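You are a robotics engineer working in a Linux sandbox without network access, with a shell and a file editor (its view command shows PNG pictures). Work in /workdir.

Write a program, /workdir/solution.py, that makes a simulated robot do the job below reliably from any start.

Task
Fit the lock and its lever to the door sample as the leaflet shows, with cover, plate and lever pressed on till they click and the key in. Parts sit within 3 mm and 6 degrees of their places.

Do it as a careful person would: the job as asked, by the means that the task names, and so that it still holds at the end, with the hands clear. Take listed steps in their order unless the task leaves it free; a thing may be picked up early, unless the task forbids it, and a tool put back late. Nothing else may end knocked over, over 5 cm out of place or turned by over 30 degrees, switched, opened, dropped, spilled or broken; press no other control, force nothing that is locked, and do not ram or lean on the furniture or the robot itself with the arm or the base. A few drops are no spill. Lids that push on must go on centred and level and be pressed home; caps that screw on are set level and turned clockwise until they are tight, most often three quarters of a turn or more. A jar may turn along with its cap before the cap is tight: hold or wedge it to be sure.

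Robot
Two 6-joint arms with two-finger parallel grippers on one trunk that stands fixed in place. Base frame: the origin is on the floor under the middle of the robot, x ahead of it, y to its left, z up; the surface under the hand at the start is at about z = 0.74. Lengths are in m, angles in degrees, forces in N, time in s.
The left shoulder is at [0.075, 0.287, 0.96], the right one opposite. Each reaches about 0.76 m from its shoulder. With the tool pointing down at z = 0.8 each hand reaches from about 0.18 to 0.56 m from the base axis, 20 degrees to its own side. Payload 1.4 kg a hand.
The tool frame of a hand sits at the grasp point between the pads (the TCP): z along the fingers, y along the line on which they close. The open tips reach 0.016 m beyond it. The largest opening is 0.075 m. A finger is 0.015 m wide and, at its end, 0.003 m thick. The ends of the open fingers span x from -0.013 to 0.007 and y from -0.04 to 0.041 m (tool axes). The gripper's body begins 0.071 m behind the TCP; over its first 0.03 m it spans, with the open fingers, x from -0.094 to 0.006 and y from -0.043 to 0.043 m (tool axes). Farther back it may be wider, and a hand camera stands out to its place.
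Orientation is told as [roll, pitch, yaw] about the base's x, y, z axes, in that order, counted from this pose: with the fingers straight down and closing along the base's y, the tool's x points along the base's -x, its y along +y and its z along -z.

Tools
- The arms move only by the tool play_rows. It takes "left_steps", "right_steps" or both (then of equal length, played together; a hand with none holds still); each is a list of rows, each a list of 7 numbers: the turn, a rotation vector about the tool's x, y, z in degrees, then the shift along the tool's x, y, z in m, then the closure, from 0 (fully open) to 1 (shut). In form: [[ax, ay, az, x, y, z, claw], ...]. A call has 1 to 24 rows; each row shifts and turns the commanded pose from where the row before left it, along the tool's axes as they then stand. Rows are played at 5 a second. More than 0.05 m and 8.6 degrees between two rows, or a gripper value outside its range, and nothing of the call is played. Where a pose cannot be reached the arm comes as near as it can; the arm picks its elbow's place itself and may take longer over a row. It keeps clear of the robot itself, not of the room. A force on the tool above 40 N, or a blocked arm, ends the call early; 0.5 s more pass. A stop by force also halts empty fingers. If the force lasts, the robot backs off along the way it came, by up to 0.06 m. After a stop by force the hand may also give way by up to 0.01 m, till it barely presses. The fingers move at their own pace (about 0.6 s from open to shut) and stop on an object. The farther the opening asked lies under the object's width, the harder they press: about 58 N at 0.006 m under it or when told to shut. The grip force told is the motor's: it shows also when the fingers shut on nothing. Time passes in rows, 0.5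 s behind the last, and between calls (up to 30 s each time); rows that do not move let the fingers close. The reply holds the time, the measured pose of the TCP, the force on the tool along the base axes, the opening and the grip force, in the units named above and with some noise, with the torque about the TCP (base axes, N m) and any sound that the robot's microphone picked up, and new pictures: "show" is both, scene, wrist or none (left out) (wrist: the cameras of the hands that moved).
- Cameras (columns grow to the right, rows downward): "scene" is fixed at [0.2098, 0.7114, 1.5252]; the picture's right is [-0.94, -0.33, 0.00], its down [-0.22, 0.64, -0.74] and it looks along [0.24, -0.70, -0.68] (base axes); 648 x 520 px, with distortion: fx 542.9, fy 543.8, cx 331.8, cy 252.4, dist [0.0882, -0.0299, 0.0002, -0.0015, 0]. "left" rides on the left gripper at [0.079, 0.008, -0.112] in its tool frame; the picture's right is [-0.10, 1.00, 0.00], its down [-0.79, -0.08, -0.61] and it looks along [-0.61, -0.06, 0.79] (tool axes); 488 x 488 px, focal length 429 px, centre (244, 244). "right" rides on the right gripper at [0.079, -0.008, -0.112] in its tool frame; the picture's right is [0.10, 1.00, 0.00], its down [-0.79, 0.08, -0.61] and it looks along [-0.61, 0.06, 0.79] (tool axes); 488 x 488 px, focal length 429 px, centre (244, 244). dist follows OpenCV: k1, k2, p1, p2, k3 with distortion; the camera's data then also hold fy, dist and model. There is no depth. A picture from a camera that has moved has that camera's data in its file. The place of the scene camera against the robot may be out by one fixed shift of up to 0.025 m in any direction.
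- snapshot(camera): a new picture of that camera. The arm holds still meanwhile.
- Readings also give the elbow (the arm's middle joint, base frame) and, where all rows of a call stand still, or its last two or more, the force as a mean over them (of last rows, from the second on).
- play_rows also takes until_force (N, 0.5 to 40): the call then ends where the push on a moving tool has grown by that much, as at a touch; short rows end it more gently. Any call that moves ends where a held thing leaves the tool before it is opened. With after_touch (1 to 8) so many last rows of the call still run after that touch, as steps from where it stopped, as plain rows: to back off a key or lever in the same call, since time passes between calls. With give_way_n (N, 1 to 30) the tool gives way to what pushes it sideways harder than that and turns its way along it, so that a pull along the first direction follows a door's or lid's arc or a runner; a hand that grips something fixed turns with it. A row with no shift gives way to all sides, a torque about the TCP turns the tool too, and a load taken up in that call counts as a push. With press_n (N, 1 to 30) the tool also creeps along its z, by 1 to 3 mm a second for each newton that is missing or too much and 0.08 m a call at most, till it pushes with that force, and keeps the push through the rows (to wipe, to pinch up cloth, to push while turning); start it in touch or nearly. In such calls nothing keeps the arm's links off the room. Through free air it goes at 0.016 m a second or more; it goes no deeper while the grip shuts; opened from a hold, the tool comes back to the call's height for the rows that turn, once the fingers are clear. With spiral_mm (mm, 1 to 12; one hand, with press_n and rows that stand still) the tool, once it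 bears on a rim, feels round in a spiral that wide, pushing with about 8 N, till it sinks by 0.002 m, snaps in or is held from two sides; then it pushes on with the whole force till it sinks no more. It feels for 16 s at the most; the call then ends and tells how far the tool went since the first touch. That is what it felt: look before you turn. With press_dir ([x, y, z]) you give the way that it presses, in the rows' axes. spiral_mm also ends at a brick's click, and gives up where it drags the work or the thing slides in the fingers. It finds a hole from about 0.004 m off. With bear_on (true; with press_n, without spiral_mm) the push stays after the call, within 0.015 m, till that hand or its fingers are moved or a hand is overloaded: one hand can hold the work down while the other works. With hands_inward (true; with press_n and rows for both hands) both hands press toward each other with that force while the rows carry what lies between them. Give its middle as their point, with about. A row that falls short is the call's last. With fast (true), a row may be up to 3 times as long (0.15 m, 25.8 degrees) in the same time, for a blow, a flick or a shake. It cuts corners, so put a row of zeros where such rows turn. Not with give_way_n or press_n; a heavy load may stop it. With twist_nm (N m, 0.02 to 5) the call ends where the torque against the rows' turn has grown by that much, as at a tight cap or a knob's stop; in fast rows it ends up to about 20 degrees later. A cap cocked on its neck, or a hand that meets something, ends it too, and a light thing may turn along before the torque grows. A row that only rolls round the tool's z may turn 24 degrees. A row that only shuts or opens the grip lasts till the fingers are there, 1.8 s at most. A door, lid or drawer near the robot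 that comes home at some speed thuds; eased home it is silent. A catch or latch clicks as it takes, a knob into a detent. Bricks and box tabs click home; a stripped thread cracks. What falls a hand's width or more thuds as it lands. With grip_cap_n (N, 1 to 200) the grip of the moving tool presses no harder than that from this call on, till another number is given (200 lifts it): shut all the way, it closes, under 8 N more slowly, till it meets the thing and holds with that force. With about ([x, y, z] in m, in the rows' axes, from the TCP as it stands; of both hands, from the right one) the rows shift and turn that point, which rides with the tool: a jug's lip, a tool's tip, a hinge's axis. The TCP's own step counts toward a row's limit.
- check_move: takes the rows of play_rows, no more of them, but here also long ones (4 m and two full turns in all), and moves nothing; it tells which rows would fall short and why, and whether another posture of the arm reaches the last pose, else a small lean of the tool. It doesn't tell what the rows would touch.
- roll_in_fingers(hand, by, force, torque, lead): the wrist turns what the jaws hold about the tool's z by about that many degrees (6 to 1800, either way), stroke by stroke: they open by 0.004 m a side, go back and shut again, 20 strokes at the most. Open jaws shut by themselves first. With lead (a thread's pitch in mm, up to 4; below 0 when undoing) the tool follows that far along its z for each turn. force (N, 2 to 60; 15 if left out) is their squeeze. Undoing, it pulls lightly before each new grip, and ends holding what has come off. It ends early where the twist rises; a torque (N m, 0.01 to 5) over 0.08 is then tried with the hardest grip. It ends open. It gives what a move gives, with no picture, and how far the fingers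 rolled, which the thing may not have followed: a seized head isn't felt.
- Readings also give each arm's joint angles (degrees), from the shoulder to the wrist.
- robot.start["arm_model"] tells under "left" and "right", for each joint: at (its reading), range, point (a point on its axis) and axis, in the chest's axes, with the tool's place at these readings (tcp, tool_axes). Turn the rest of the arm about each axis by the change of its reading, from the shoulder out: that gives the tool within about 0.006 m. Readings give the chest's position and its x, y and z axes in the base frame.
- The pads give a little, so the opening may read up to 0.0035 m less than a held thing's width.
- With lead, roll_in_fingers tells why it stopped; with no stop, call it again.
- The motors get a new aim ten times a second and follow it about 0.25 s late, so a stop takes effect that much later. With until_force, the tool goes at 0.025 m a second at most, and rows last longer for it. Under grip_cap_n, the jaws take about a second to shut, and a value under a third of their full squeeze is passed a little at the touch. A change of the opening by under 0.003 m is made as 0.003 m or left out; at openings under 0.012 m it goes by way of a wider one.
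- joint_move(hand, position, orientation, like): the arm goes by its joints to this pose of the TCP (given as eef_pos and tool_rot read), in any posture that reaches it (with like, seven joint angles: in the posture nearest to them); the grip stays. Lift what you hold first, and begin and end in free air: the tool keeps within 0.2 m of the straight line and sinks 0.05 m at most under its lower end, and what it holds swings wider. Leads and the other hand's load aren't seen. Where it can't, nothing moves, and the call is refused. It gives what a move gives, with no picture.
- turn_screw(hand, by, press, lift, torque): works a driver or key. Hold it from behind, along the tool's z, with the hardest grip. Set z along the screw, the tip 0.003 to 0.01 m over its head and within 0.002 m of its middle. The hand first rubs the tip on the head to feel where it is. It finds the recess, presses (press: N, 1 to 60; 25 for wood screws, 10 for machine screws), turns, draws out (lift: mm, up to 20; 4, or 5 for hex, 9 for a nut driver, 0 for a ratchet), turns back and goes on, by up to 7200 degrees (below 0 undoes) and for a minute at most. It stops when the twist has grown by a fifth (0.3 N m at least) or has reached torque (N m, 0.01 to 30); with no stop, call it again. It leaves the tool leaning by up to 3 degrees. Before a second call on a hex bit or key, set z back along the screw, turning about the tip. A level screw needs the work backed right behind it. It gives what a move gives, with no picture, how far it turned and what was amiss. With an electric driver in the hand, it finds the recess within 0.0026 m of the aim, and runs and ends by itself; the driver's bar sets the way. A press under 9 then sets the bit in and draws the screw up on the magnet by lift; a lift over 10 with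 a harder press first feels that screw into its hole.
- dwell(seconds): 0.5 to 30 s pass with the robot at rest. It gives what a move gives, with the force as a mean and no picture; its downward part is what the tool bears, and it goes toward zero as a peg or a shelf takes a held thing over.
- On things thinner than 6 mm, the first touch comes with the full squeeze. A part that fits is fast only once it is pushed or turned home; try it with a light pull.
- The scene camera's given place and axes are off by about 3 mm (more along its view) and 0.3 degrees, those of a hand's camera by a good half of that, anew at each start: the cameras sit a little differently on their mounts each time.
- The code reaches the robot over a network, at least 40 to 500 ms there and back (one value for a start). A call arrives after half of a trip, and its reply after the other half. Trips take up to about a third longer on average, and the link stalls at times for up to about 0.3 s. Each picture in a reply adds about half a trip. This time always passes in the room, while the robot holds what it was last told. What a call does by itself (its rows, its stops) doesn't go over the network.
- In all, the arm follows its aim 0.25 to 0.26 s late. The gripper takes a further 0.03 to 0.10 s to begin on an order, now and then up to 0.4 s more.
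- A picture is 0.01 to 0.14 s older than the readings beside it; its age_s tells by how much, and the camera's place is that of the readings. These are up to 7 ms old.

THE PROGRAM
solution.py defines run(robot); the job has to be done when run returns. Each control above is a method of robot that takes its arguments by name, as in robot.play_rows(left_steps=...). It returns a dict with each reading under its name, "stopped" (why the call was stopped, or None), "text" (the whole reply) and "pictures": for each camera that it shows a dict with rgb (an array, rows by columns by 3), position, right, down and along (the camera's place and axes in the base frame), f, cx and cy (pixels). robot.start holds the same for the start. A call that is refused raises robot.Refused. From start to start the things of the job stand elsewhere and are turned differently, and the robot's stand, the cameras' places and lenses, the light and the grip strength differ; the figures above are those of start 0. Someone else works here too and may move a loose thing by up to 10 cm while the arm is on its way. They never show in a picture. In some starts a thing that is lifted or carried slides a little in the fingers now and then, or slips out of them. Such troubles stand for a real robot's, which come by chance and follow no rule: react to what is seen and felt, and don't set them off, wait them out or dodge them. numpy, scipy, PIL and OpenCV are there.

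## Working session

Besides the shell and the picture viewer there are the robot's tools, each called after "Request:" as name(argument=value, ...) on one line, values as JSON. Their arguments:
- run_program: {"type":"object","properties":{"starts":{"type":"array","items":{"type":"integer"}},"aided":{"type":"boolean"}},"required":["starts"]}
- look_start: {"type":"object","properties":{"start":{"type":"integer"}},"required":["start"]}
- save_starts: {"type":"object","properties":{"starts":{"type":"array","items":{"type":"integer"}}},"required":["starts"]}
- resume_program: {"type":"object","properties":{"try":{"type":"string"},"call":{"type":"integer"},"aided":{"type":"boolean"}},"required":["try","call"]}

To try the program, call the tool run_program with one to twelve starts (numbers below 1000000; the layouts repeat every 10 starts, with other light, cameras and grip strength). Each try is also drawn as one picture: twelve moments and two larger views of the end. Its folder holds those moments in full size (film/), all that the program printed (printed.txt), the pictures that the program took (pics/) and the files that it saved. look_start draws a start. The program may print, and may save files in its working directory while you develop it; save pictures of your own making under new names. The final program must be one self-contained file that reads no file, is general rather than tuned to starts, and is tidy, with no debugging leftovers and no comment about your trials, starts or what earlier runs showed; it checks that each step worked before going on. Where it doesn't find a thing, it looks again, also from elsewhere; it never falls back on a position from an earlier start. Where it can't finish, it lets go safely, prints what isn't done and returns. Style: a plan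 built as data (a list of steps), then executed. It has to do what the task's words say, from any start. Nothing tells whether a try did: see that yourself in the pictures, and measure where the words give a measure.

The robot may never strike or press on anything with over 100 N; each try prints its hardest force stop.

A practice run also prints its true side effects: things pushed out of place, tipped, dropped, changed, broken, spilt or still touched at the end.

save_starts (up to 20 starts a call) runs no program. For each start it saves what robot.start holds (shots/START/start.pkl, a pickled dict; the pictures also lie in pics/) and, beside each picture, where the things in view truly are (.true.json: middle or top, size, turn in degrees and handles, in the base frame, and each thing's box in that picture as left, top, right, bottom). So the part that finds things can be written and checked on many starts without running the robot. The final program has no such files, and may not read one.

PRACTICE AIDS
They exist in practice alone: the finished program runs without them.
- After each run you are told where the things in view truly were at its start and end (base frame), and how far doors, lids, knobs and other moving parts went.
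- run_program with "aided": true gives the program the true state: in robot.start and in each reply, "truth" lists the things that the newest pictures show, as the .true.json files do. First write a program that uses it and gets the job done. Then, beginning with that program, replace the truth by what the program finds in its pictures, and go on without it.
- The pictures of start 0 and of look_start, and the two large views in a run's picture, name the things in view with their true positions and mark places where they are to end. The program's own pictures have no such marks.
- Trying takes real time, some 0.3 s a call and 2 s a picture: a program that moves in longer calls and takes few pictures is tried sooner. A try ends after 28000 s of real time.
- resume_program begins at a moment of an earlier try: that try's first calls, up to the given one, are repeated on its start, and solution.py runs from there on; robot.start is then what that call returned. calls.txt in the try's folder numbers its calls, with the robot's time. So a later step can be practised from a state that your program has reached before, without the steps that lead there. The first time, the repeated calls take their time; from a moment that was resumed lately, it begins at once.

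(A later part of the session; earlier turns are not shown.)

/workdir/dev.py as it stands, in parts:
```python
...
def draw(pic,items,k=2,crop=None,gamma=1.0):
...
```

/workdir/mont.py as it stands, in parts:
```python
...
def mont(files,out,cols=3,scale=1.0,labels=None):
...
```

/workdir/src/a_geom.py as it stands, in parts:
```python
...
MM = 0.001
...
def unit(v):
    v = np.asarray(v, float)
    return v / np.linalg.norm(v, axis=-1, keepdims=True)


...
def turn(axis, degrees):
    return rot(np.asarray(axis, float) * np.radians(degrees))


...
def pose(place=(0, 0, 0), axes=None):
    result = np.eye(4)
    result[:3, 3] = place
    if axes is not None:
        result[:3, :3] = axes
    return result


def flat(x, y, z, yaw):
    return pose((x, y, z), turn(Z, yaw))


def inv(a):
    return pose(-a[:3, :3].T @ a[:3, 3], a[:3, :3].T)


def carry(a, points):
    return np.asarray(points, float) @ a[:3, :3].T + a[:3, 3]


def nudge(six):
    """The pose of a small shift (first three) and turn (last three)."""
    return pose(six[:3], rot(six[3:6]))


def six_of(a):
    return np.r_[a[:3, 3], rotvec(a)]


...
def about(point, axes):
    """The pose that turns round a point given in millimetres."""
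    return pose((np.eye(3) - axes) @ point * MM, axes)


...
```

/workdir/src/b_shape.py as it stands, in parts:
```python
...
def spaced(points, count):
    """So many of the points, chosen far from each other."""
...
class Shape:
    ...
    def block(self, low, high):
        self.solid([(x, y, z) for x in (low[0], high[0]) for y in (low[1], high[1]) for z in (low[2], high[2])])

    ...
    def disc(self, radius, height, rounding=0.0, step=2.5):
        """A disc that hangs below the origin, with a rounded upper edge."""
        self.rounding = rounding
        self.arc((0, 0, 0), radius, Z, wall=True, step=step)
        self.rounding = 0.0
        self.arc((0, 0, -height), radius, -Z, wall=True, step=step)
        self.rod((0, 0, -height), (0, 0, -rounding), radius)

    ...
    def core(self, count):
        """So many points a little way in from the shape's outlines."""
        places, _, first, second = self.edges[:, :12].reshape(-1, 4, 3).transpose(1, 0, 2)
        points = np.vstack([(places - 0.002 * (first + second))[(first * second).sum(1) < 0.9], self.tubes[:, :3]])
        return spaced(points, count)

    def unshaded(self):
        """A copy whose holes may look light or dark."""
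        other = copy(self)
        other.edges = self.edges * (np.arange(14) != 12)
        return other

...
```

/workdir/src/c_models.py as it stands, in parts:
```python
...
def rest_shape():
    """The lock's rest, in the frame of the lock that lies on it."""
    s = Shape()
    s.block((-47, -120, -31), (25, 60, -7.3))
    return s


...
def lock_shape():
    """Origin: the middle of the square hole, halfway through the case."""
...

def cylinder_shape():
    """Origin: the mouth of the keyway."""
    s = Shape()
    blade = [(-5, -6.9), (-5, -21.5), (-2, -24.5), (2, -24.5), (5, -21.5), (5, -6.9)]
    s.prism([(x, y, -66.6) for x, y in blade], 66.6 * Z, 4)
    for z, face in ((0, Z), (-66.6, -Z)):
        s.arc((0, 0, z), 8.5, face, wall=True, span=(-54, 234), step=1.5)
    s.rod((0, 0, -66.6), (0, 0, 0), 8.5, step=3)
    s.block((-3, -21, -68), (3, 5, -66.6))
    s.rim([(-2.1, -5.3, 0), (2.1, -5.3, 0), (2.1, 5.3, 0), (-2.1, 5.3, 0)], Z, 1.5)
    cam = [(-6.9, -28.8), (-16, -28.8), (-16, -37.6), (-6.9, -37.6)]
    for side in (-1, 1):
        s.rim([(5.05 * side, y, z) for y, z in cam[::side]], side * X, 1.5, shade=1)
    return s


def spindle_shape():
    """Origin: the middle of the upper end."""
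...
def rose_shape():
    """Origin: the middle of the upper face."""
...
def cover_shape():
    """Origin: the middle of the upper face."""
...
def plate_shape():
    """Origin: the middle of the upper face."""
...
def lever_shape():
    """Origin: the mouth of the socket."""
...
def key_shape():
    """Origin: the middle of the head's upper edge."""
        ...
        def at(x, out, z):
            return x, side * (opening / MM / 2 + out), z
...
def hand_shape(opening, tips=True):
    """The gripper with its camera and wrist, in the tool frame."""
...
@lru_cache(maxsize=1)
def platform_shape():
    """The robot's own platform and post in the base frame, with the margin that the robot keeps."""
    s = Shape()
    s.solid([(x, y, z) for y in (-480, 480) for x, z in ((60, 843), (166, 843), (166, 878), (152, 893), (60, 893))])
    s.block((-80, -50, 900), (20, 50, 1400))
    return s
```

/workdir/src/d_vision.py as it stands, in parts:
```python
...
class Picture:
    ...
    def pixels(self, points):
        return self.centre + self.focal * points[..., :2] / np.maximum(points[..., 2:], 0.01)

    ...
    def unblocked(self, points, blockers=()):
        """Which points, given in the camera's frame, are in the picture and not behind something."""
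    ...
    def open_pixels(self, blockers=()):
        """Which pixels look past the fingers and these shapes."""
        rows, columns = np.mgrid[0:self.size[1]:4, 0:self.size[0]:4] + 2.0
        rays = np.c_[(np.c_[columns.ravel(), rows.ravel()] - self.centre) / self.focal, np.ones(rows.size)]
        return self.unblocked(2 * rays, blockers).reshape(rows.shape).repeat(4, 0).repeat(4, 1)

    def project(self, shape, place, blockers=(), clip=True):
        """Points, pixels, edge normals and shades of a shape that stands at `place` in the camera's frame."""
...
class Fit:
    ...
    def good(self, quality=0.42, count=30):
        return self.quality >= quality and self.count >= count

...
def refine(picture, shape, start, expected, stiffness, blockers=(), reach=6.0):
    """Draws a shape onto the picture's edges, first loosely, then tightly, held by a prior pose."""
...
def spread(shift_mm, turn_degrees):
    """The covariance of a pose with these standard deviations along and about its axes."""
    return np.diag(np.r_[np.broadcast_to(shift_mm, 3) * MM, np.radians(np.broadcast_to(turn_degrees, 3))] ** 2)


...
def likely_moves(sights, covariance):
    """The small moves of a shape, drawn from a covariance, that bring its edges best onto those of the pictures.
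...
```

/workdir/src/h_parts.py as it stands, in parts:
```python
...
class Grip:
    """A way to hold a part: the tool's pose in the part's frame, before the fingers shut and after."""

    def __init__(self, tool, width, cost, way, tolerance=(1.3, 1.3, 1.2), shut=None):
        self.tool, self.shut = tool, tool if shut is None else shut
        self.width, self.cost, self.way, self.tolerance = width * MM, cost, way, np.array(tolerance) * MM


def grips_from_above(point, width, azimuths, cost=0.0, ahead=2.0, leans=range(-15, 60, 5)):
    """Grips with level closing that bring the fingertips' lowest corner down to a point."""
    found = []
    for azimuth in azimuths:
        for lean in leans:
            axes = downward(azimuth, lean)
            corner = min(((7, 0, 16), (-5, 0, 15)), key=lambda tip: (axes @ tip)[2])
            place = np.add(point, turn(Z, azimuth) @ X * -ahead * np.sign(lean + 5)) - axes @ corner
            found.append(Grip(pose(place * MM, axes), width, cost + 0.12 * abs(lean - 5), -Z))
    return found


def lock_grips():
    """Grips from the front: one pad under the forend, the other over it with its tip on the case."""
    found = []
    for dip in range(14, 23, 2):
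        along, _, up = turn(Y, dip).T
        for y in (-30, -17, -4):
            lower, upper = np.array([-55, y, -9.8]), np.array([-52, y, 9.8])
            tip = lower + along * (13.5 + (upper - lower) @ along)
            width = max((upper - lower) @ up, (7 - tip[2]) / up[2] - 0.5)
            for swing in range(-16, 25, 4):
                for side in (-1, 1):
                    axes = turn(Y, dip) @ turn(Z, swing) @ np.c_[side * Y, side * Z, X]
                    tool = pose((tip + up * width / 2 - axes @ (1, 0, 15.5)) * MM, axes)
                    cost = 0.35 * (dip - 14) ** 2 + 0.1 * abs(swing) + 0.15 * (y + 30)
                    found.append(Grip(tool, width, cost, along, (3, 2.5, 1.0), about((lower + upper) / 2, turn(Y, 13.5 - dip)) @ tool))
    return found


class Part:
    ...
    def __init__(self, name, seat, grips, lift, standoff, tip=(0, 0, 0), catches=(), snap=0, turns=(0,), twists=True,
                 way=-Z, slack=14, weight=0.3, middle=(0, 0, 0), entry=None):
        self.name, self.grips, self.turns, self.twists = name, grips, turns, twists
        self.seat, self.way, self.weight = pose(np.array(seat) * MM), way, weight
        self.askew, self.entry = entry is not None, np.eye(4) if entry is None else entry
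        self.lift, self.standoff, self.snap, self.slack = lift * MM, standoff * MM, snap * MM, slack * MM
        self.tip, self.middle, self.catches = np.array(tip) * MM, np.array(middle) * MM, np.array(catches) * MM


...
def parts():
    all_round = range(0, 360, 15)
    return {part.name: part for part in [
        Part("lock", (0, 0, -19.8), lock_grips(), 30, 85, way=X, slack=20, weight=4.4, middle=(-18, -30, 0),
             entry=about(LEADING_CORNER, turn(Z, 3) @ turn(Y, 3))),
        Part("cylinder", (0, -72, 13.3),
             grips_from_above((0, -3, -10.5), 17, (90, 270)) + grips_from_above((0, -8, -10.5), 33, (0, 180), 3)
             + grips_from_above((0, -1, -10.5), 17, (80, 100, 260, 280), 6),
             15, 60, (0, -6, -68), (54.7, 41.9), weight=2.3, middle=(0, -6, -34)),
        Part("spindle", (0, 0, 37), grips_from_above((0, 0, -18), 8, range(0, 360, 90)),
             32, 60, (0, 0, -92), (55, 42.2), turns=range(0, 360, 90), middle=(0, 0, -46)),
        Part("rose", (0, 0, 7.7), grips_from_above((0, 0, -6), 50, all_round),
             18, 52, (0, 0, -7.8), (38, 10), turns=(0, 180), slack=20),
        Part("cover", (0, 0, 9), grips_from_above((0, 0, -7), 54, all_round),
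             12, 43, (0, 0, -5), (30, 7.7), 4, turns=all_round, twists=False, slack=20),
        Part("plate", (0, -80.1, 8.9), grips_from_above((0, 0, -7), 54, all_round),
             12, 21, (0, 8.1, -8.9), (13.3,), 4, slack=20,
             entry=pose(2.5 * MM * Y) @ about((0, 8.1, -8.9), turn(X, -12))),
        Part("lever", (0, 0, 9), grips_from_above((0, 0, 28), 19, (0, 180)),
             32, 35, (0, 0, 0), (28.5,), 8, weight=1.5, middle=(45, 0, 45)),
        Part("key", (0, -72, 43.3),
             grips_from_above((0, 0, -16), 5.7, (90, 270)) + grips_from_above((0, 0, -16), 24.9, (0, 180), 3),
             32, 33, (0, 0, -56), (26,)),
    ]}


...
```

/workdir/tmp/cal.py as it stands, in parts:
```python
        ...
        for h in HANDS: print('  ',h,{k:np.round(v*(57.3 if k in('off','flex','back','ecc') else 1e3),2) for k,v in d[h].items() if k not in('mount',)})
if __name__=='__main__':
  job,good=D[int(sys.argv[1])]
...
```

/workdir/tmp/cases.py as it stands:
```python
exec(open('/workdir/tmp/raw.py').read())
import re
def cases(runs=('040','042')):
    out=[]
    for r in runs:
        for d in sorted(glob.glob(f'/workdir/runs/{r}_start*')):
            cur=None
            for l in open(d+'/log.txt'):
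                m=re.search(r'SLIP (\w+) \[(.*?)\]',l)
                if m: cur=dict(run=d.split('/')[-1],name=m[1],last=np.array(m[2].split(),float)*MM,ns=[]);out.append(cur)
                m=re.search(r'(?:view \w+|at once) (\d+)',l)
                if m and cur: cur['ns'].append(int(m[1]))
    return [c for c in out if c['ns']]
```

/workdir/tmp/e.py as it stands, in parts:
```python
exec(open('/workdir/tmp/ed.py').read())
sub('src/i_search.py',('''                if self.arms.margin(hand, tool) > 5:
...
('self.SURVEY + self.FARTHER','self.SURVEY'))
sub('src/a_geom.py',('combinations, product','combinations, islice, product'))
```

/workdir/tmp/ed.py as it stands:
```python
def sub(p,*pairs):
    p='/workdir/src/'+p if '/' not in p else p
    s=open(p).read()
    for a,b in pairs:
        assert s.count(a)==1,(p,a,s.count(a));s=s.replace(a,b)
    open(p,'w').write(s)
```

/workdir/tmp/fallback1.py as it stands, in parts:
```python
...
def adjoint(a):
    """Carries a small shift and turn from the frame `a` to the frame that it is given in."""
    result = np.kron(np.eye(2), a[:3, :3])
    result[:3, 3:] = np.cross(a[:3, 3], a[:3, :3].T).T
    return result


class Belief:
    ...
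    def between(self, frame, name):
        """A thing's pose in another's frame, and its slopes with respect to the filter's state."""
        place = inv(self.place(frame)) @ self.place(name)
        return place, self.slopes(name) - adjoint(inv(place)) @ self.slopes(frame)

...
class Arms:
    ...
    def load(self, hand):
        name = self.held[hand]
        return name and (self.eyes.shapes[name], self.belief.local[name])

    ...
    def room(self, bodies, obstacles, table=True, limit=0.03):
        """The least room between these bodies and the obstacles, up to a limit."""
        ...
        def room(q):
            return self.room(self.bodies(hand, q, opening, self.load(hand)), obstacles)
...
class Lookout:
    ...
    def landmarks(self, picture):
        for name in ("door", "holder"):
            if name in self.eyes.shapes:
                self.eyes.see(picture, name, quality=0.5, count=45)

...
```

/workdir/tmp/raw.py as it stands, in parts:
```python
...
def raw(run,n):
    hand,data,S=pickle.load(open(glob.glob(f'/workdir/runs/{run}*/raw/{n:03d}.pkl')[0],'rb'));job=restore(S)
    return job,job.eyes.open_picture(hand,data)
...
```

```bash
cd /workdir && cp -r src tmp/src_ctx10 && cat > tmp/e1.py <<'E'
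exec(open('/workdir/tmp/ed.py').read())
sub('c_models.py',('''    s.block((-47, -120, -31), (25, 60, -7.3))
''','''    s.box((-47, -120.5, -31), (25, 60.5, -24), step=5)
    for y in (-105.5, -37, 33):
        s.box((-45, y - 8, -24), (22.5, y + 8, -7.4), step=4, without=("-z",))
'''))
sub('a_geom.py',('''def inv(a):''','''def lying_on(down):
    """The least turn that brings a direction to point down."""
    return Rotation.align_vectors([-Z], [down])[0]


def inv(a):'''))
sub('h_parts.py',('''    """A way to hold a part: the tool's pose in the part's frame, before the fingers shut and after."""

    def __init__(self, tool, width, cost, way, tolerance=(1.3, 1.3, 1.2), shut=None):
        self.tool, self.shut = tool, tool if shut is None else shut
        self.width, self.cost, self.way, self.tolerance = width * MM, cost, way, np.array(tolerance) * MM
''','''    """A way to hold a part: the tool's pose in the part's frame, before the fingers shut and after.

    The fingers come along `way`, opened by `slack` more than the width. To get hold of a thin
    part, their tips first have to `touch` what it lies on.
    """

    def __init__(self, tool, width, slack, cost, way, tolerance=(1.3, 1.3, 1.2), shut=None, touch=False):
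        self.tool, self.shut = tool, tool if shut is None else shut
        self.width, self.opening = width * MM, (width + slack) * MM
        self.cost, self.way, self.tolerance, self.touch = cost, way, np.array(tolerance) * MM, touch
'''),
('''def grips_from_above(point, width, azimuths, cost=0.0, ahead=2.0, leans=range(-15, 60, 5)):''','''def grips_from_above(point, width, azimuths, cost=0.0, slack=14):'''),
('''        for lean in leans:
''','''        for lean in range(-15, 60, 5):
'''),
('''turn(Z, azimuth) @ X * -ahead * np.sign(lean + 5))''','''turn(Z, azimuth) @ X * -2 * np.sign(lean + 5))'''),
('''width, cost + 0.12 * abs(lean - 5), -Z))''','''width, slack, cost + 0.12 * abs(lean - 5), -Z))'''),
('''                    found.append(Grip(tool, width, cost, along, (3, 2.5, 1.0), about((lower + upper) / 2, turn(Y, 13.5 - dip)) @ tool))
''','''                    shut = about((lower + upper) / 2, turn(Y, 13.5 - dip)) @ tool
                    found.append(Grip(tool, width, 20, cost, along, (3, 2.5, 1.0), shut))
'''),
('''way=-Z, slack=14, weight=0.3''','''way=-Z, weight=0.3'''),
('''self.lift, self.standoff, self.snap, self.slack = lift * MM, standoff * MM, snap * MM, slack * MM''','''self.lift, self.standoff, self.snap = lift * MM, standoff * MM, snap * MM'''),
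('way=X, slack=20, weight=4.4','way=X, weight=4.4'),
('''50, all_round),
             18, 52, (0, 0, -7.8), (38, 10), turns=(0, 180), slack=20),''','''50, all_round, slack=20),
             18, 52, (0, 0, -7.8), (38, 10), turns=(0, 180)),'''),
('''54, all_round),
             12, 43, (0, 0, -5), (30, 7.7), 4, turns=all_round, twists=False, slack=20),''','''54, all_round, slack=20),
             12, 43, (0, 0, -5), (30, 7.7), 4, turns=all_round, twists=False),'''),
('''54, all_round),
             12, 21, (0, 8.1, -8.9), (13.3,), 4, slack=20,
''','''54, all_round, slack=20),
             12, 21, (0, 8.1, -8.9), (13.3,), 4,
'''))
E
python tmp/e1.py && cat > src/h_search_fallen.py <<'E'


# ---------------------------------------------------------------- parts that have fallen

class Pinch:
    """A place at which the fingers can close on a part that lies anyhow. Lengths are in millimetres."""

    PAD = np.array([(x, 0, z) for z in np.arange(-10, 16, 0.5) for x in np.arange(7, -5 - 0.84 * (15.5 - z), -0.5)])

    def __init__(self, middle, across, width, cost=0.0, slack=14, depths=(8, 6, 4.5, 3.5, 2.5, 1.8, 1), way=None):
        self.middle, self.across, self.width = np.array(middle, float), across, width
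        self.cost, self.slack, self.depths, self.way = cost, slack, depths, way

    def grips(self, place, relief):
        """Yields grips for the part at a place on the table, each as deep as what lies below allows."""
        down = -place[2, :3]
        way = down - self.across * (down @ self.across) if self.way is None else self.way * (self.way @ down)
        if way @ down < 0.67:
            return
        way = unit(way)
        tips = np.vstack([hand_shape(width * MM).cloud for width in (self.width, self.width + self.slack)])
        for across, lean in product((self.across, -self.across), range(-30, 51, 10)):
            axes = np.c_[np.cross(across, way), across, way] @ turn(Y, -lean)
            behind = np.max(self.PAD @ (way @ axes)) - self.PAD @ (way @ axes)
            for depth in self.depths:
                tool = pose((self.middle - axes @ self.PAD[np.abs(behind - depth) < 0.4].mean(0)) * MM, axes)
                if relief.drop(carry(place @ tool, tips)) > 0.0006:
                    cost = self.cost + 0.08 * abs(lean - 5) + 15 * np.sqrt(1.001 - way @ down) + 8 / depth
                    yield Grip(tool, self.width, self.slack, cost, way, touch=depth < 3)
                    break


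def pinches_round(middle, axis, width, **options):
    """Pinches from all sides on a round bar or disc."""
    return [Pinch(middle, turn(axis, angle) @ Y, width, **options) for angle in range(0, 180, 15)]


class Stray:
    """A part as it may lie after a fall.

    It tends to lie with one of the directions `downs` below. Its `twins` are turns after which it looks
    nearly the same. `tint` tells for points on it whether they are steel (0), brass (1) or red (2).
    """

    def __init__(self, shape, downs, twins, pinches, tint=lambda points: 0):
        self.shape, self.downs, self.twins, self.pinches, self.tint = shape.unshaded(), downs, twins, pinches, tint


def flips(centre, axes=(X, Y, Z)):
    return [about(centre, turn(axis, 180)) for axis in axes]


def spins(centre, angles):
    return [flip @ about(centre, turn(Z, angle)) for flip in (np.eye(4), *flips(centre, [Y])) for angle in angles][1:]


def strays():
    keyhole = dict(slack=6, depths=(5.5, 4, 2.5), way=Z)
    cup = pinches_round((0, 0, -4.45), Z, 54, slack=20)
    return {
        "lock": Stray(lock_shape(), [(0.03, 0, -1), (0.03, 0, 1)], flips((-13.65, -30, 0)),
                      [Pinch((15.05, -83, 0), X, 19.3, **keyhole), Pinch((-30.2, -83, 0), X, 49.6, 2, **keyhole)]
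                      + [Pinch((x, y, 0), Z, 14) for x, y in ((5, -30), (-15, -90), (-15, 30))]),
        "cylinder": Stray(cylinder_shape(), [(1, -0.165, 0), (-1, -0.165, 0), -Z, Z], flips((0, -8, -33.3)),
                          [Pinch((0, y, z), across, width, 0.1 * (-z - 42)) for z in (-42, -52, -60)
                           for y, across, width in ((0, X, 17), (-8, Y, 33))], lambda points: 1),
        "spindle": Stray(spindle_shape(), [X, -Z], [flat(0, 0, 0, 30), flat(0, 0, 0, 60)],
                         [Pinch((0, 0, z), across, 8, 0.08 * (-z - 48)) for z in (-48, -62, -78) for across in (X, Y)]),
        "rose": Stray(rose_shape(), [Z, (0, 0.37, -1), -Z], spins((0, 0, -3.9), range(0, 180, 20)),
                      pinches_round((0, 0, -3.9), Z, 50, slack=20)),
        "cover": Stray(cover_shape(), [Z, -Z], flips((0, 0, -4.45), [Y]), cup),
        "plate": Stray(plate_shape(), [Z, -Z], spins((0, 0, -4.45), range(0, 360, 30)), cup),
        "lever": Stray(lever_shape(), [Y, -Y, -Z], [],
                       [pinch for x in (50, 70, 95) for pinch in pinches_round((x, 0, 50.4), X, 19, cost=0.1 * (x - 50))]
                       + pinches_round((0, 0, 10), Z, 19, cost=6)),
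        "key": Stray(key_shape(), [X, -Z], [],
                     [Pinch((0, 0, -14), Y, 24.9), Pinch((0, 0, -27), Y, 14), Pinch((0, 0, -41), Y, 8.6)],
                     lambda points: 2 * (points[:, 2] > -24)),
    }


class Relief:
    """The height of the known things over the table, on a grid."""

    CELL = 0.003

    def __init__(self, eyes, without=()):
        self.corner = np.array([BENCH[0], BENCH[2]])
        xs, ys = np.arange(*BENCH[:2], self.CELL), np.arange(*BENCH[2:], self.CELL)
        self.points = np.stack(np.meshgrid(xs, ys, [0.0], indexing="ij"), -1)[:, :, 0]
        for name in set(eyes.shapes) - {"platform", *without}:
            shape, place = eyes.shapes[name], eyes.belief.between("table", name)[0]
            cloud = carry(place, shape.cloud)
            (i0, j0), (i1, j1) = self.cells(cloud.min(0)), np.add(self.cells(cloud.max(0)), 1)
            patch = self.points[i0:i1, j0:j1]
            for planes in shape.solids:
                slopes = planes[:, :3] @ place[2, :3] + 1e-9
                heights = -(carry(inv(place), patch * (1, 1, 0)) @ planes[:, :3].T + planes[:, 3]) / slopes
                top, bottom = heights[..., slopes > 0].min(-1), heights[..., slopes < 0].max(-1)
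                patch[..., 2] = np.maximum(patch[..., 2], np.where(top > bottom, top, 0))
        self.heights = cv2.erode(self.points[..., 2], np.ones((2, 2)))

    def cells(self, points):
        cells = np.clip(np.round((points[..., :2] - self.corner) / self.CELL), 0, np.subtract(self.points.shape[:2], 1))
        return tuple(np.moveaxis(cells.astype(int), -1, 0))

    def drop(self, points):
        """How far a thing, given by points on it, can sink till it rests; also for many at once."""
        return (points[..., 2] - self.heights[self.cells(points)]).min(-1)


class Sighting:
    """A pose on the table, the fits in the single pictures that bear it out, and its height over what lies below."""

    def __init__(self, place, fits=(), afloat=0.0, proof=1.0):
        self.place, self.fits, self.afloat, self.proof, self.home = place, fits, afloat, proof, None
        self.quality = sum(fit.count * fit.quality for fit in fits) / max(sum(fit.count for fit in fits), 1)
        self.clear = sum(fit.good(0.52, 45) for fit in fits)
        self.merit = sum(fit.count * (fit.quality - 0.4) for fit in fits) * (0.85 + 0.15 * np.clip(proof, -1, 1))
        self.merit -= 3000 * max(abs(afloat) - 0.002, 0)

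    def convincing(self):
        return self.quality >= 0.55 and self.clear >= 3 and abs(self.afloat) < 0.005 and self.proof > 0.5


class Hunt:
    """Works out from several pictures how a part lies, whichever way that is.

    Poses are drawn at random, let down on what lies below and judged by the colours that they cover.
    The best ones, and their twins, are then fitted to the pictures' edges. Light things may have been
    knocked away by the part, so poses are also let down as if those were not there.
    """

    LIGHT = ("rest", "cylinder", "plate", "cover")

    def __init__(self, eyes, name, stray):
        self.eyes, self.name, self.stray, self.shape, self.views = eyes, name, stray, stray.shape, []
        self.probes, self.hull = self.shape.core(28), spaced(self.shape.cloud, 70)
        self.tints = stray.tint(self.probes / MM) + np.zeros(len(self.probes), int)
        self.random = np.random.default_rng(0)

    def add(self, picture):
        table = self.eyes.belief.between(picture.camera, "table")[0]
        blockers = self.eyes.blockers(picture, self.name)
        free = picture.open_pixels([(shape, place, 0.001) for shape, place, _ in blockers if shape.radius < 0.09])
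        free, window = free[..., None].astype(np.float32), (2 * min(int(self.shape.radius / MM), 60),) * 2
        around = cv2.blur(picture.tints * free, window) / (cv2.blur(free, window)[..., None] + 0.01)
        stains = cv2.GaussianBlur((picture.tints - 0.6 * around - 0.25) * free, (0, 0), 2.5)
        stains[[0, -1]], stains[:, [0, -1]] = 0, 0
        self.views.append((picture, table, blockers, stains))
        light = [name for name in self.LIGHT if self.eyes.belief.parent.get(name) == "table"]
        self.reliefs = Relief(self.eyes), Relief(self.eyes, light)

    def colouring(self, points, tints):
        """How well the latest pictures show these tints at these points."""
        total = 0
        for picture, table, _, stains in self.views[-5:]:
            whole = np.clip(picture.pixels(carry(table, points)) + 0.5, 0, picture.size - 1).astype(np.int32)
            total = total + stains[whole[..., 1], whole[..., 0], tints]
        return total

    def let_down(self, places, turns, bare):
        """Lets many poses down onto the one relief or the other and gives their scores."""
        hulls = self.hull @ turns.transpose(0, 2, 1) + places[:, None]
        for relief, chosen in zip(self.reliefs, (~bare, bare)):
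            places[chosen, 2] -= relief.drop(hulls[chosen])
        return self.colouring(self.probes @ turns.transpose(0, 2, 1) + places[:, None], self.tints).mean(1)

    def guesses(self, centre, scatter=0.1, count=30000, chains=240):
        """A few unlike poses round a point whose colours agree with the pictures."""
        random, spots = self.random, self.reliefs[0].points[::2, ::2].reshape(-1, 3)
        seen = np.max([self.colouring(spots + height * Z, self.tints[0]) for height in (0.004, 0.015, 0.03)], 0)
        odds = np.maximum(seen, 0.01) ** 2 * np.exp(-0.5 * (((spots - centre)[:, :2] / scatter) ** 2).sum(1))
        lying = Rotation.concatenate([lying_on(down) for down in self.stray.downs])
        tilts = random.normal(size=(count, 3)) * random.choice([0, 0, 0.15, 0.35, 0.9], (count, 1))
        turns = Rotation.from_rotvec(tilts) * Rotation.from_rotvec(random.uniform(0, 2 * np.pi, (count, 1)) * Z)
        turns = turns * lying[random.integers(len(lying), size=count)]
        anchors, bare = random.choice(self.probes[self.tints == self.tints[0]], count), random.random(count) < 0.3
        middles = random.choice(spots, count, p=odds / odds.sum()) + turns.apply(self.shape.middle - anchors)
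        places = middles - turns.apply(self.shape.middle)
        scores = self.let_down(places, turns.as_matrix(), bare)
        best = np.argsort(-scores)[:chains]
        for size in (1, 0.7, 0.5, 0.3, 0.2):
            pick = np.repeat(best, 30)
            jolts = random.normal(size=(len(pick), 6)) * size * (np.arange(len(pick)) % 30 > 0)[:, None]
            turns = Rotation.from_rotvec(jolts[:, 3:] * (0.5, 0.5, 1) * 0.008 / self.shape.radius) * turns[pick]
            middles, bare = middles[pick] + 0.005 * jolts[:, :3], bare[pick]
            places = middles - turns.apply(self.shape.middle)
            scores = self.let_down(places, turns.as_matrix(), bare)
            best = np.arange(chains) * 30 + scores.reshape(chains, 30).argmax(1)
        found = []
        for k in sorted(best, key=lambda k: -scores[k]):
            place = pose(places[k], turns[k].as_matrix())
            if len(found) < 8 and all(self.unlike(place, other) > 0.005 for other in found):
                found.append(place)
        return found

    def unlike(self, first, second):
        """How far two poses of the part are from filling the same room."""
        gaps = np.linalg.norm(carry(first, self.probes)[:, None] - carry(second, self.shape.cloud), axis=2)
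        return gaps.min(1).max()

    def keyway(self, place):
        """How far the pictures bear out that the cylinder has its dark keyway at its top and not at its foot."""
        slot = [(x, y, 0) for y in (-3, 0, 3) for x in np.arange(-3, 3.1, 0.5)]
        points = np.array(slot + [(x, y, 0) for x in (-5.5, 5.5) for y in (-3, 0, 3)] + [(0, -12, 0), (0, -18, 0)]) * MM
        total = 0.0
        for (picture, table, blockers, _), (end, sign) in product(self.views, ((0 * Z, 1), (-0.0666 * Z, -1))):
            seen = carry(table @ place, points + end)
            facing = sign * unit(inv(table @ place)[:3, 3] - end)[2]
            if facing > 0.25 and picture.unblocked(seen, blockers).all():
                light = picture.at(picture.smooth[..., :2].sum(2), picture.pixels(seen))
                contrast = 1 - light[:len(slot)].reshape(3, -1).min(1).mean() / (np.median(light[len(slot):]) + 1)
                total += sign * facing * np.clip(contrast / 0.15 - 1, -1, 1)
        return total

    def examine(self, place, shift_mm, sunk=False):
        """Fits a pose to the edges of all pictures at once, moving its outline by about so many millimetres."""
        slopes = adjoint(pose(self.shape.middle))
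        arms = np.linalg.norm((self.shape.high - self.shape.low) * (1 - np.eye(3)), axis=1) / 2
        cov = slopes @ spread(shift_mm, np.degrees(shift_mm * MM / arms)) @ slopes.T
        views = [(view, view[0].project(self.shape, view[1] @ place, view[2])) for view in self.views]
        views = [(*view[:3], edges) for view, edges in views if len(edges[0]) > 25][-6:]
        if not views:
            return Sighting(place)
        place = place @ likely_moves([(picture, table @ place, edges) for picture, table, _, edges in views], cov)[0]
        stiffness, near = np.linalg.inv(cov), np.linalg.inv(cov * (1.5 / shift_mm) ** 2)
        for _ in range(2):
            fits, information, pull = [], stiffness, 0
            for picture, table, blockers, _ in views:
                fit = refine(picture, self.shape, table @ place, table @ place, near, blockers, 5)
                temper = np.linalg.inv(np.eye(6) + fit.information @ spread(1, 0.3)) * fit.quality ** 2
                information = information + temper @ fit.information
                pull = pull + temper @ (fit.pull + fit.information @ six_of(inv(table @ place) @ fit.place))
                fits.append(fit)
            place = place @ nudge(np.linalg.solve(information, pull))
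        afloat = 0.0 if sunk else min((relief.drop(carry(place, self.shape.cloud)) for relief in self.reliefs), key=abs)
        return Sighting(place, fits, afloat, self.keyway(place) if self.name == "cylinder" else 1.0)

    def best(self, guesses, homes=()):
        """The best sighting that comes of some guesses, and of homes: poses in the holes of other things."""
        found = sorted((self.examine(place, 4) for place in guesses), key=lambda sighting: -sighting.merit)
        found += [self.examine(first.place @ twin, 2) for first in found[:2] for twin in (np.eye(4), *self.stray.twins)]
        for parent, local in homes:
            place = self.eyes.belief.between("table", parent)[0] @ local
            sighting = self.examine(place, 1.5, sunk=True)
            if self.unlike(sighting.place, place) < 0.006:
                sighting.home, sighting.merit = (parent, local), 1.1 * sighting.merit
                found.append(sighting)
        return max(found, key=lambda sighting: sighting.merit)
E
cat > tmp/hunt.py <<'E'
exec(open('/workdir/tmp/cases.py').read())
STR=strays()
def setup(c):
    H=None
    for n in c['ns']:
        job,p=raw(c['run'],n);job.lookout.landmarks(p)
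        job.eyes.shapes.pop(c['name'],None)
        if H is None: H=Hunt(job.eyes,c['name'],STR[c['name']])
        H.eyes=job.eyes;H.add(p)
    return H,job
if __name__=='__main__':
  C=cases();ims=[]
  for i in map(int,sys.argv[1:]):
    c=C[i];H,job=setup(c);t=time.time();G=H.guesses(c['last'],.1);t1=time.time();S=H.best(G)
    pickle.dump(S.place,open('/workdir/tmp/found%d.pkl'%i,'wb'))
    print(i,c['name'],'%.0f+%.0fs'%(t1-t,time.time()-t1),(carry(S.place,H.shape.middle)*1000).round(),'up',S.place[2,:3].round(2),'afl %.1f'%(S.afloat*1e3),'m %.0f q %.2f clear %d/%d proof %.1f'%(S.merit,S.quality,S.clear,len(H.views),S.proof),S.convincing(),flush=True)
    V=sorted(H.views,key=lambda v:-len(v[0].project(H.shape,v[1]@S.place,v[2])[0]))[:1]
    k=1 if c['name']=='lock' else 2
    for v in V:
        im=draw(v[0],[(H.shape,v[1]@S.place,v[2])],k,(320,320),.7).copy();cv2.putText(im,str(i),(280,20),0,.7,(0,255,255),2);ims.append(im)
  mont.mont(ims,'tmp/m%s.png'%sys.argv[1],5,1)
E
export OMP_NUM_THREADS=1; (python tmp/hunt.py $(seq 0 13) > tmp/h0.txt 2>&1 &  python tmp/hunt.py $(seq 14 26) > tmp/h1.txt 2>&1; wait); cat tmp/h0.txt tmp/h1.txt
```

```text
0 cover 1+2s [412. 182.   4.] up [-0.  0.  1.] afl 0.3 m 174 q 0.76 clear 4/4 proof 1.0 True
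1 key 1+2s [ 502. -395.   17.] up [-0.85 -0.01 -0.52] afl 0.6 m 221 q 0.73 clear 4/4 proof 1.0 True
2 cylinder 1+3s [ 244. -195.    6.] up [-0.99  0.17  0.03] afl -2.3 m 82 q 0.61 clear 2/4 proof 0.6 False
3 lever 1+1s [ 592. -388.   26.] up [-0.3  -0.94  0.14] afl -0.1 m 232 q 0.74 clear 4/4 proof 1.0 True
4 cylinder 1+3s [ 259. -209.    8.] up [ 0.99  0.16 -0.01] afl -0.1 m 158 q 0.75 clear 4/4 proof 0.2 False
5 rose 1+6s [ 454. -285.    9.] up [-0.    0.01 -1.  ] afl 0.8 m 148 q 0.75 clear 3/4 proof 1.0 True
6 cylinder 1+3s [ 700. -546.    8.] up [-0.99  0.16  0.  ] afl 1.1 m 248 q 0.76 clear 4/4 proof 1.8 True
7 lock 1+3s [462. 168.  32.] up [-0.05 -0.   -1.  ] afl 0.5 m -4 q 0.40 clear 0/4 proof 1.0 False
8 spindle 1+2s [ 684. -120.   33.] up [-0.6  -0.6   0.52] afl 5.2 m 55 q 0.62 clear 1/4 proof 1.0 False
9 cover 1+2s [460. 196.   5.] up [ 0.01 -0.01  1.  ] afl 0.5 m 170 q 0.79 clear 4/4 proof 1.0 True
10 lock 1+3s [685. -43.  62.] up [-0.17  0.37 -0.91] afl 14.5 m -17 q 0.43 clear 0/4 proof 1.0 False
11 plate 1+9s [382. 222.   3.] up [-0.  0.  1.] afl -1.1 m 278 q 0.83 clear 4/4 proof 1.0 True
12 lock 1+4s [538. 200.  33.] up [-0.05 -0.    1.  ] afl 0.7 m 501 q 0.71 clear 4/4 proof 1.0 True
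13 key 1+2s [ 576. -431.   33.] up [-1.  0. -0.] afl 0.1 m 167 q 0.68 clear 4/4 proof 1.0 True
14 cylinder 1+3s [ 387. -387.   33.] up [ 0. -0.  1.] afl -0.6 m 188 q 0.64 clear 4/4 proof 2.8 True
15 lock 1+3s [728. 242.  21.] up [ 0.36  0.03 -0.93] afl -4.2 m 80 q 0.47 clear 1/4 proof 1.0 False
16 spindle 1+2s [ 422. -278.    3.] up [1.   0.01 0.  ] afl -0.7 m 160 q 0.72 clear 4/4 proof 1.0 True
17 cylinder 1+3s [ 586. -256.    7.] up [ 0.98  0.19 -0.01] afl -0.3 m 140 q 0.66 clear 4/4 proof 0.9 True
18 plate 1+9s [400. -28.   4.] up [0. 0. 1.] afl 0.3 m 203 q 0.71 clear 4/4 proof 1.0 True
19 rose 1+6s [ 518. -201.   76.] up [-0.   -0.41  0.91] afl -0.3 m 144 q 0.75 clear 4/4 proof 1.0 True
20 cover 1+2s [427. -54.   5.] up [ 0.01 -0.01  1.  ] afl 0.3 m 187 q 0.74 clear 4/4 proof 1.0 True
21 lock 1+4s [615. 263.   9.] up [-0.06 -0.   -1.  ] afl -0.8 m 263 q 0.64 clear 4/4 proof 1.0 True
22 lock 1+4s [550. 237.  16.] up [-0.08 -0.07 -0.99] afl -0.4 m 334 q 0.67 clear 5/5 proof 1.0 True
23 cylinder 1+3s [ 637. -355.   33.] up [-0. -0.  1.] afl -1.5 m 229 q 0.64 clear 4/5 proof 2.0 True
24 lever 1+2s [ 716. -361.    9.] up [0.   1.   0.01] afl -1.1 m 170 q 0.59 clear 4/5 proof 1.0 True
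25 plate 1+11s [321.  62.   4.] up [ 0.01 -0.    1.  ] afl -0.5 m 297 q 0.77 clear 5/5 proof 1.0 True
26 lock 1+4s [427. 206.  31.] up [-0.01  0.    1.  ] afl -0.1 m 530 q 0.75 clear 5/5 proof 1.0 True
```

```bash
cd /workdir && cat > tmp/v1.py <<'E'
exec(open('/workdir/tmp/hunt.py').read().split("if __name__")[0])
C=cases();ims=[]
for i in map(int,sys.argv[1:]):
    H,job=setup(C[i]);P=pickle.load(open('/workdir/tmp/found%d.pkl'%i,'rb'))
    for v in H.views[-4:]: ims.append(draw(v[0],[(H.shape,v[1]@P,v[2])],1,None,.7))
mont.mont(ims,'tmp/m.png',4,.9)
E
python tmp/v1.py 7 10 15
```

```text
(no output)
```

View /workdir/tmp/m.png

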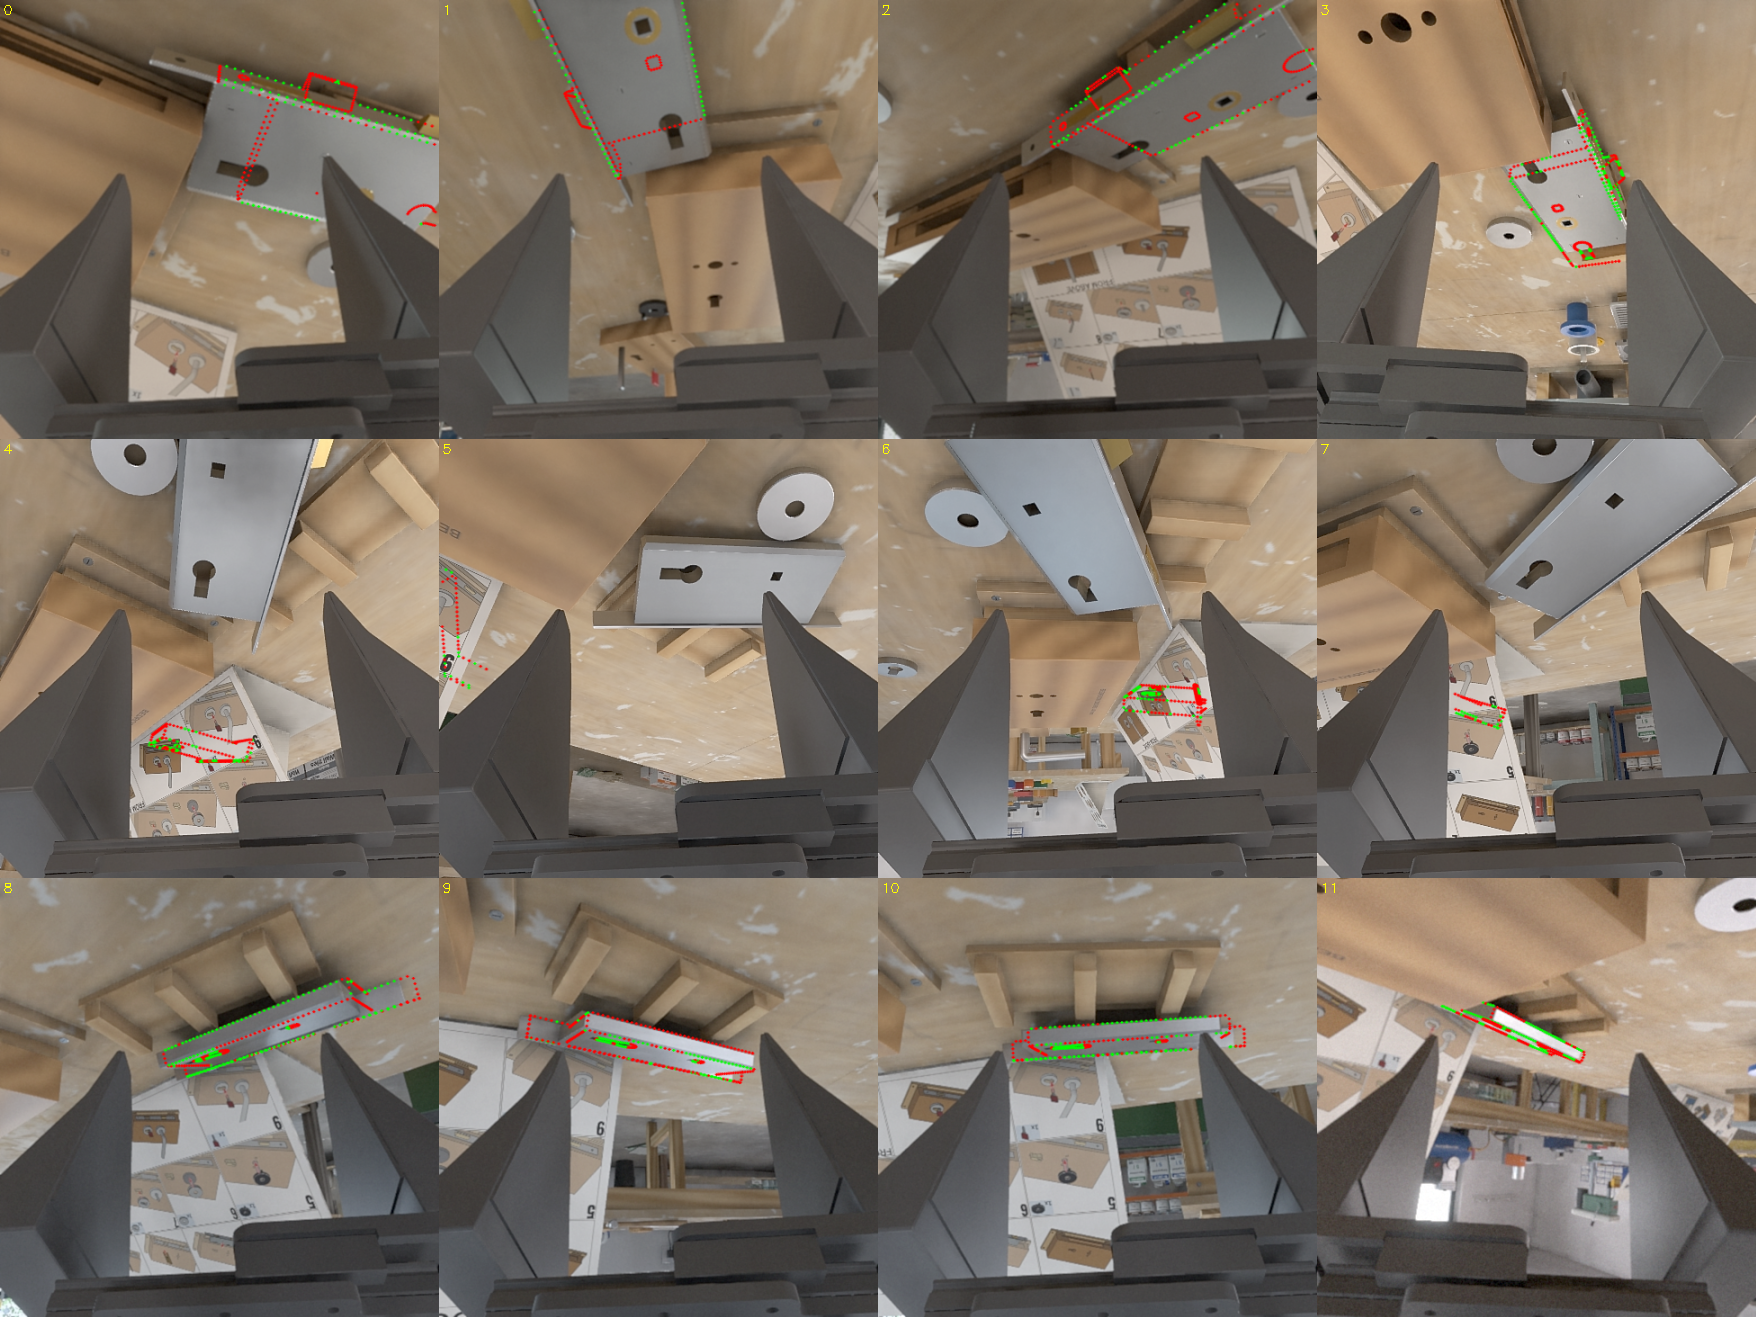

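```bash
cd /workdir && cat > tmp/v2.py <<'E'
exec(open('/workdir/tmp/hunt.py').read().split("if __name__")[0])
C=cases()
for i in map(int,sys.argv[1:]):
    H,job=setup(C[i]);R=[]
    col=lambda P:H.colouring(carry(P,H.probes),H.tints).mean()
    for seed in range(4):
        H.random=np.random.default_rng(seed);G=H.guesses(C[i]['last']);S=H.best(G);R.append(S)
        print(i,seed,'m %.0f q %.2f col %.2f'%(S.merit,S.quality,col(S.place)),(carry(S.place,H.shape.middle)*1000).round(),S.place[2,:3].round(2),'afl %.1f'%(S.afloat*1e3),'G',[(round(col(g),2),round(H.unlike(g,S.place)*1e3)) for g in G[:5]],flush=True)
    pickle.dump(max(R,key=lambda s:s.merit).place,open('/workdir/tmp/true%d.pkl'%i,'wb'))
E
export OMP_NUM_THREADS=1; (python tmp/v2.py 7 10 12 > tmp/h0.txt 2>&1 &  python tmp/v2.py 15 21 22 > tmp/h1.txt 2>&1; wait); cat tmp/h0.txt tmp/h1.txt | sed 's/np.float32//g'
```

```text
7 0 m -4 q 0.40 col 0.16 [462. 168.  32.] [-0.05 -0.   -1.  ] afl 0.5 G [((0.71), 14), ((0.68), 29), ((0.66), 21), ((0.66), 40), ((0.65), 126)]
7 1 m 368 q 0.68 col 0.36 [467. 132.  33.] [-0.05  0.    1.  ] afl 1.0 G [((0.88), 39), ((0.71), 46), ((0.66), 21), ((0.65), 24), ((0.65), 68)]
7 2 m 365 q 0.68 col 0.36 [467. 132.  33.] [-0.05  0.    1.  ] afl 0.7 G [((0.83), 33), ((0.82), 41), ((0.81), 25), ((0.8), 35), ((0.8), 41)]
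7 3 m 370 q 0.69 col 0.37 [467. 132.  33.] [-0.05  0.    1.  ] afl 1.0 G [((0.87), 39), ((0.77), 24), ((0.74), 48), ((0.72), 31), ((0.71), 49)]
10 0 m -17 q 0.43 col 0.64 [685. -43.  62.] [-0.17  0.37 -0.91] afl 14.5 G [((0.76), 19), ((0.76), 316), ((0.74), 146), ((0.73), 316), ((0.72), 31)]
10 1 m 371 q 0.73 col 0.77 [548. 208.  22.] [-0.1  -0.13 -0.99] afl -0.0 G [((0.78), 45), ((0.76), 52), ((0.76), 262), ((0.72), 26), ((0.72), 14)]
10 2 m 384 q 0.74 col 0.77 [548. 208.  22.] [-0.1  -0.13 -0.99] afl 0.0 G [((0.76), 49), ((0.73), 56), ((0.72), 23), ((0.71), 11), ((0.71), 59)]
10 3 m 388 q 0.74 col 0.77 [548. 208.  22.] [-0.1  -0.13 -0.99] afl 0.0 G [((0.76), 38), ((0.75), 6), ((0.73), 15), ((0.72), 19), ((0.72), 20)]
12 0 m 501 q 0.71 col 0.49 [538. 200.  33.] [-0.05 -0.    1.  ] afl 0.7 G [((1.03), 27), ((0.97), 33), ((0.96), 20), ((0.96), 40), ((0.94), 33)]
12 1 m 501 q 0.71 col 0.49 [538. 200.  33.] [-0.05 -0.    1.  ] afl 0.7 G [((1.07), 39), ((1.02), 44), ((0.97), 40), ((0.95), 25), ((0.93), 24)]
12 2 m 500 q 0.71 col 0.49 [538. 200.  33.] [-0.05 -0.    1.  ] afl 0.7 G [((1.08), 26), ((1.02), 20), ((1.0), 38), ((0.96), 40), ((0.94), 21)]
12 3 m 501 q 0.71 col 0.49 [538. 200.  33.] [-0.05 -0.    1.  ] afl 0.7 G [((1.06), 27), ((1.04), 30), ((1.02), 39), ((1.02), 39), ((1.0), 35)]
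15 0 m 80 q 0.47 col 1.31 [728. 242.  21.] [ 0.36  0.03 -0.93] afl -4.2 G [((1.46), 32), ((1.39), 85), ((1.37), 88), ((1.36), 89), ((1.36), 62)]
15 1 m 283 q 0.64 col 1.33 [728. 234.  20.] [ 0.36  0.   -0.93] afl -1.6 G [((1.44), 17), ((1.39), 19), ((1.38), 30), ((1.36), 102), ((1.35), 49)]
15 2 m 277 q 0.63 col 1.34 [727. 234.  21.] [ 0.36  0.   -0.93] afl -0.7 G [((1.46), 28), ((1.45), 24), ((1.45), 18), ((1.42), 34), ((1.37), 29)]
15 3 m 284 q 0.64 col 1.33 [728. 234.  20.] [ 0.36  0.   -0.93] afl -1.6 G [((1.41), 42), ((1.41), 30), ((1.38), 30), ((1.38), 21), ((1.36), 82)]
21 0 m 263 q 0.64 col 0.77 [615. 263.   9.] [-0.06 -0.   -1.  ] afl -0.8 G [((1.03), 36), ((1.02), 8), ((1.02), 37), ((1.01), 37), ((1.0), 38)]
21 1 m 266 q 0.64 col 0.78 [615. 263.   9.] [-0.06 -0.   -1.  ] afl -0.9 G [((1.01), 34), ((0.96), 7), ((0.96), 35), ((0.95), 36), ((0.95), 50)]
21 2 m 253 q 0.63 col 0.77 [615. 263.   9.] [-0.06 -0.   -1.  ] afl -0.9 G [((1.08), 10), ((1.02), 38), ((1.02), 8), ((1.02), 36), ((1.01), 37)]
21 3 m 263 q 0.64 col 0.76 [615. 263.   9.] [-0.06 -0.   -1.  ] afl -0.8 G [((1.02), 38), ((1.02), 36), ((0.99), 8), ((0.99), 46), ((0.99), 7)]
22 0 m 334 q 0.67 col 0.82 [550. 237.  16.] [-0.08 -0.07 -0.99] afl -0.4 G [((1.02), 16), ((1.01), 16), ((1.0), 13), ((1.0), 11), ((1.0), 9)]
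22 1 m 331 q 0.67 col 0.83 [550. 237.  16.] [-0.08 -0.07 -0.99] afl -0.3 G [((1.0), 16), ((0.99), 14), ((0.98), 11), ((0.98), 12), ((0.98), 10)]
22 2 m 332 q 0.67 col 0.82 [550. 237.  16.] [-0.08 -0.07 -0.99] afl -0.4 G [((1.02), 14), ((1.0), 9), ((1.0), 9), ((1.0), 10), ((1.0), 11)]
22 3 m 333 q 0.67 col 0.83 [550. 237.  16.] [-0.08 -0.07 -0.99] afl -0.3 G [((1.01), 16), ((1.01), 13), ((1.0), 17), ((1.0), 17), ((1.0), 14)]
```

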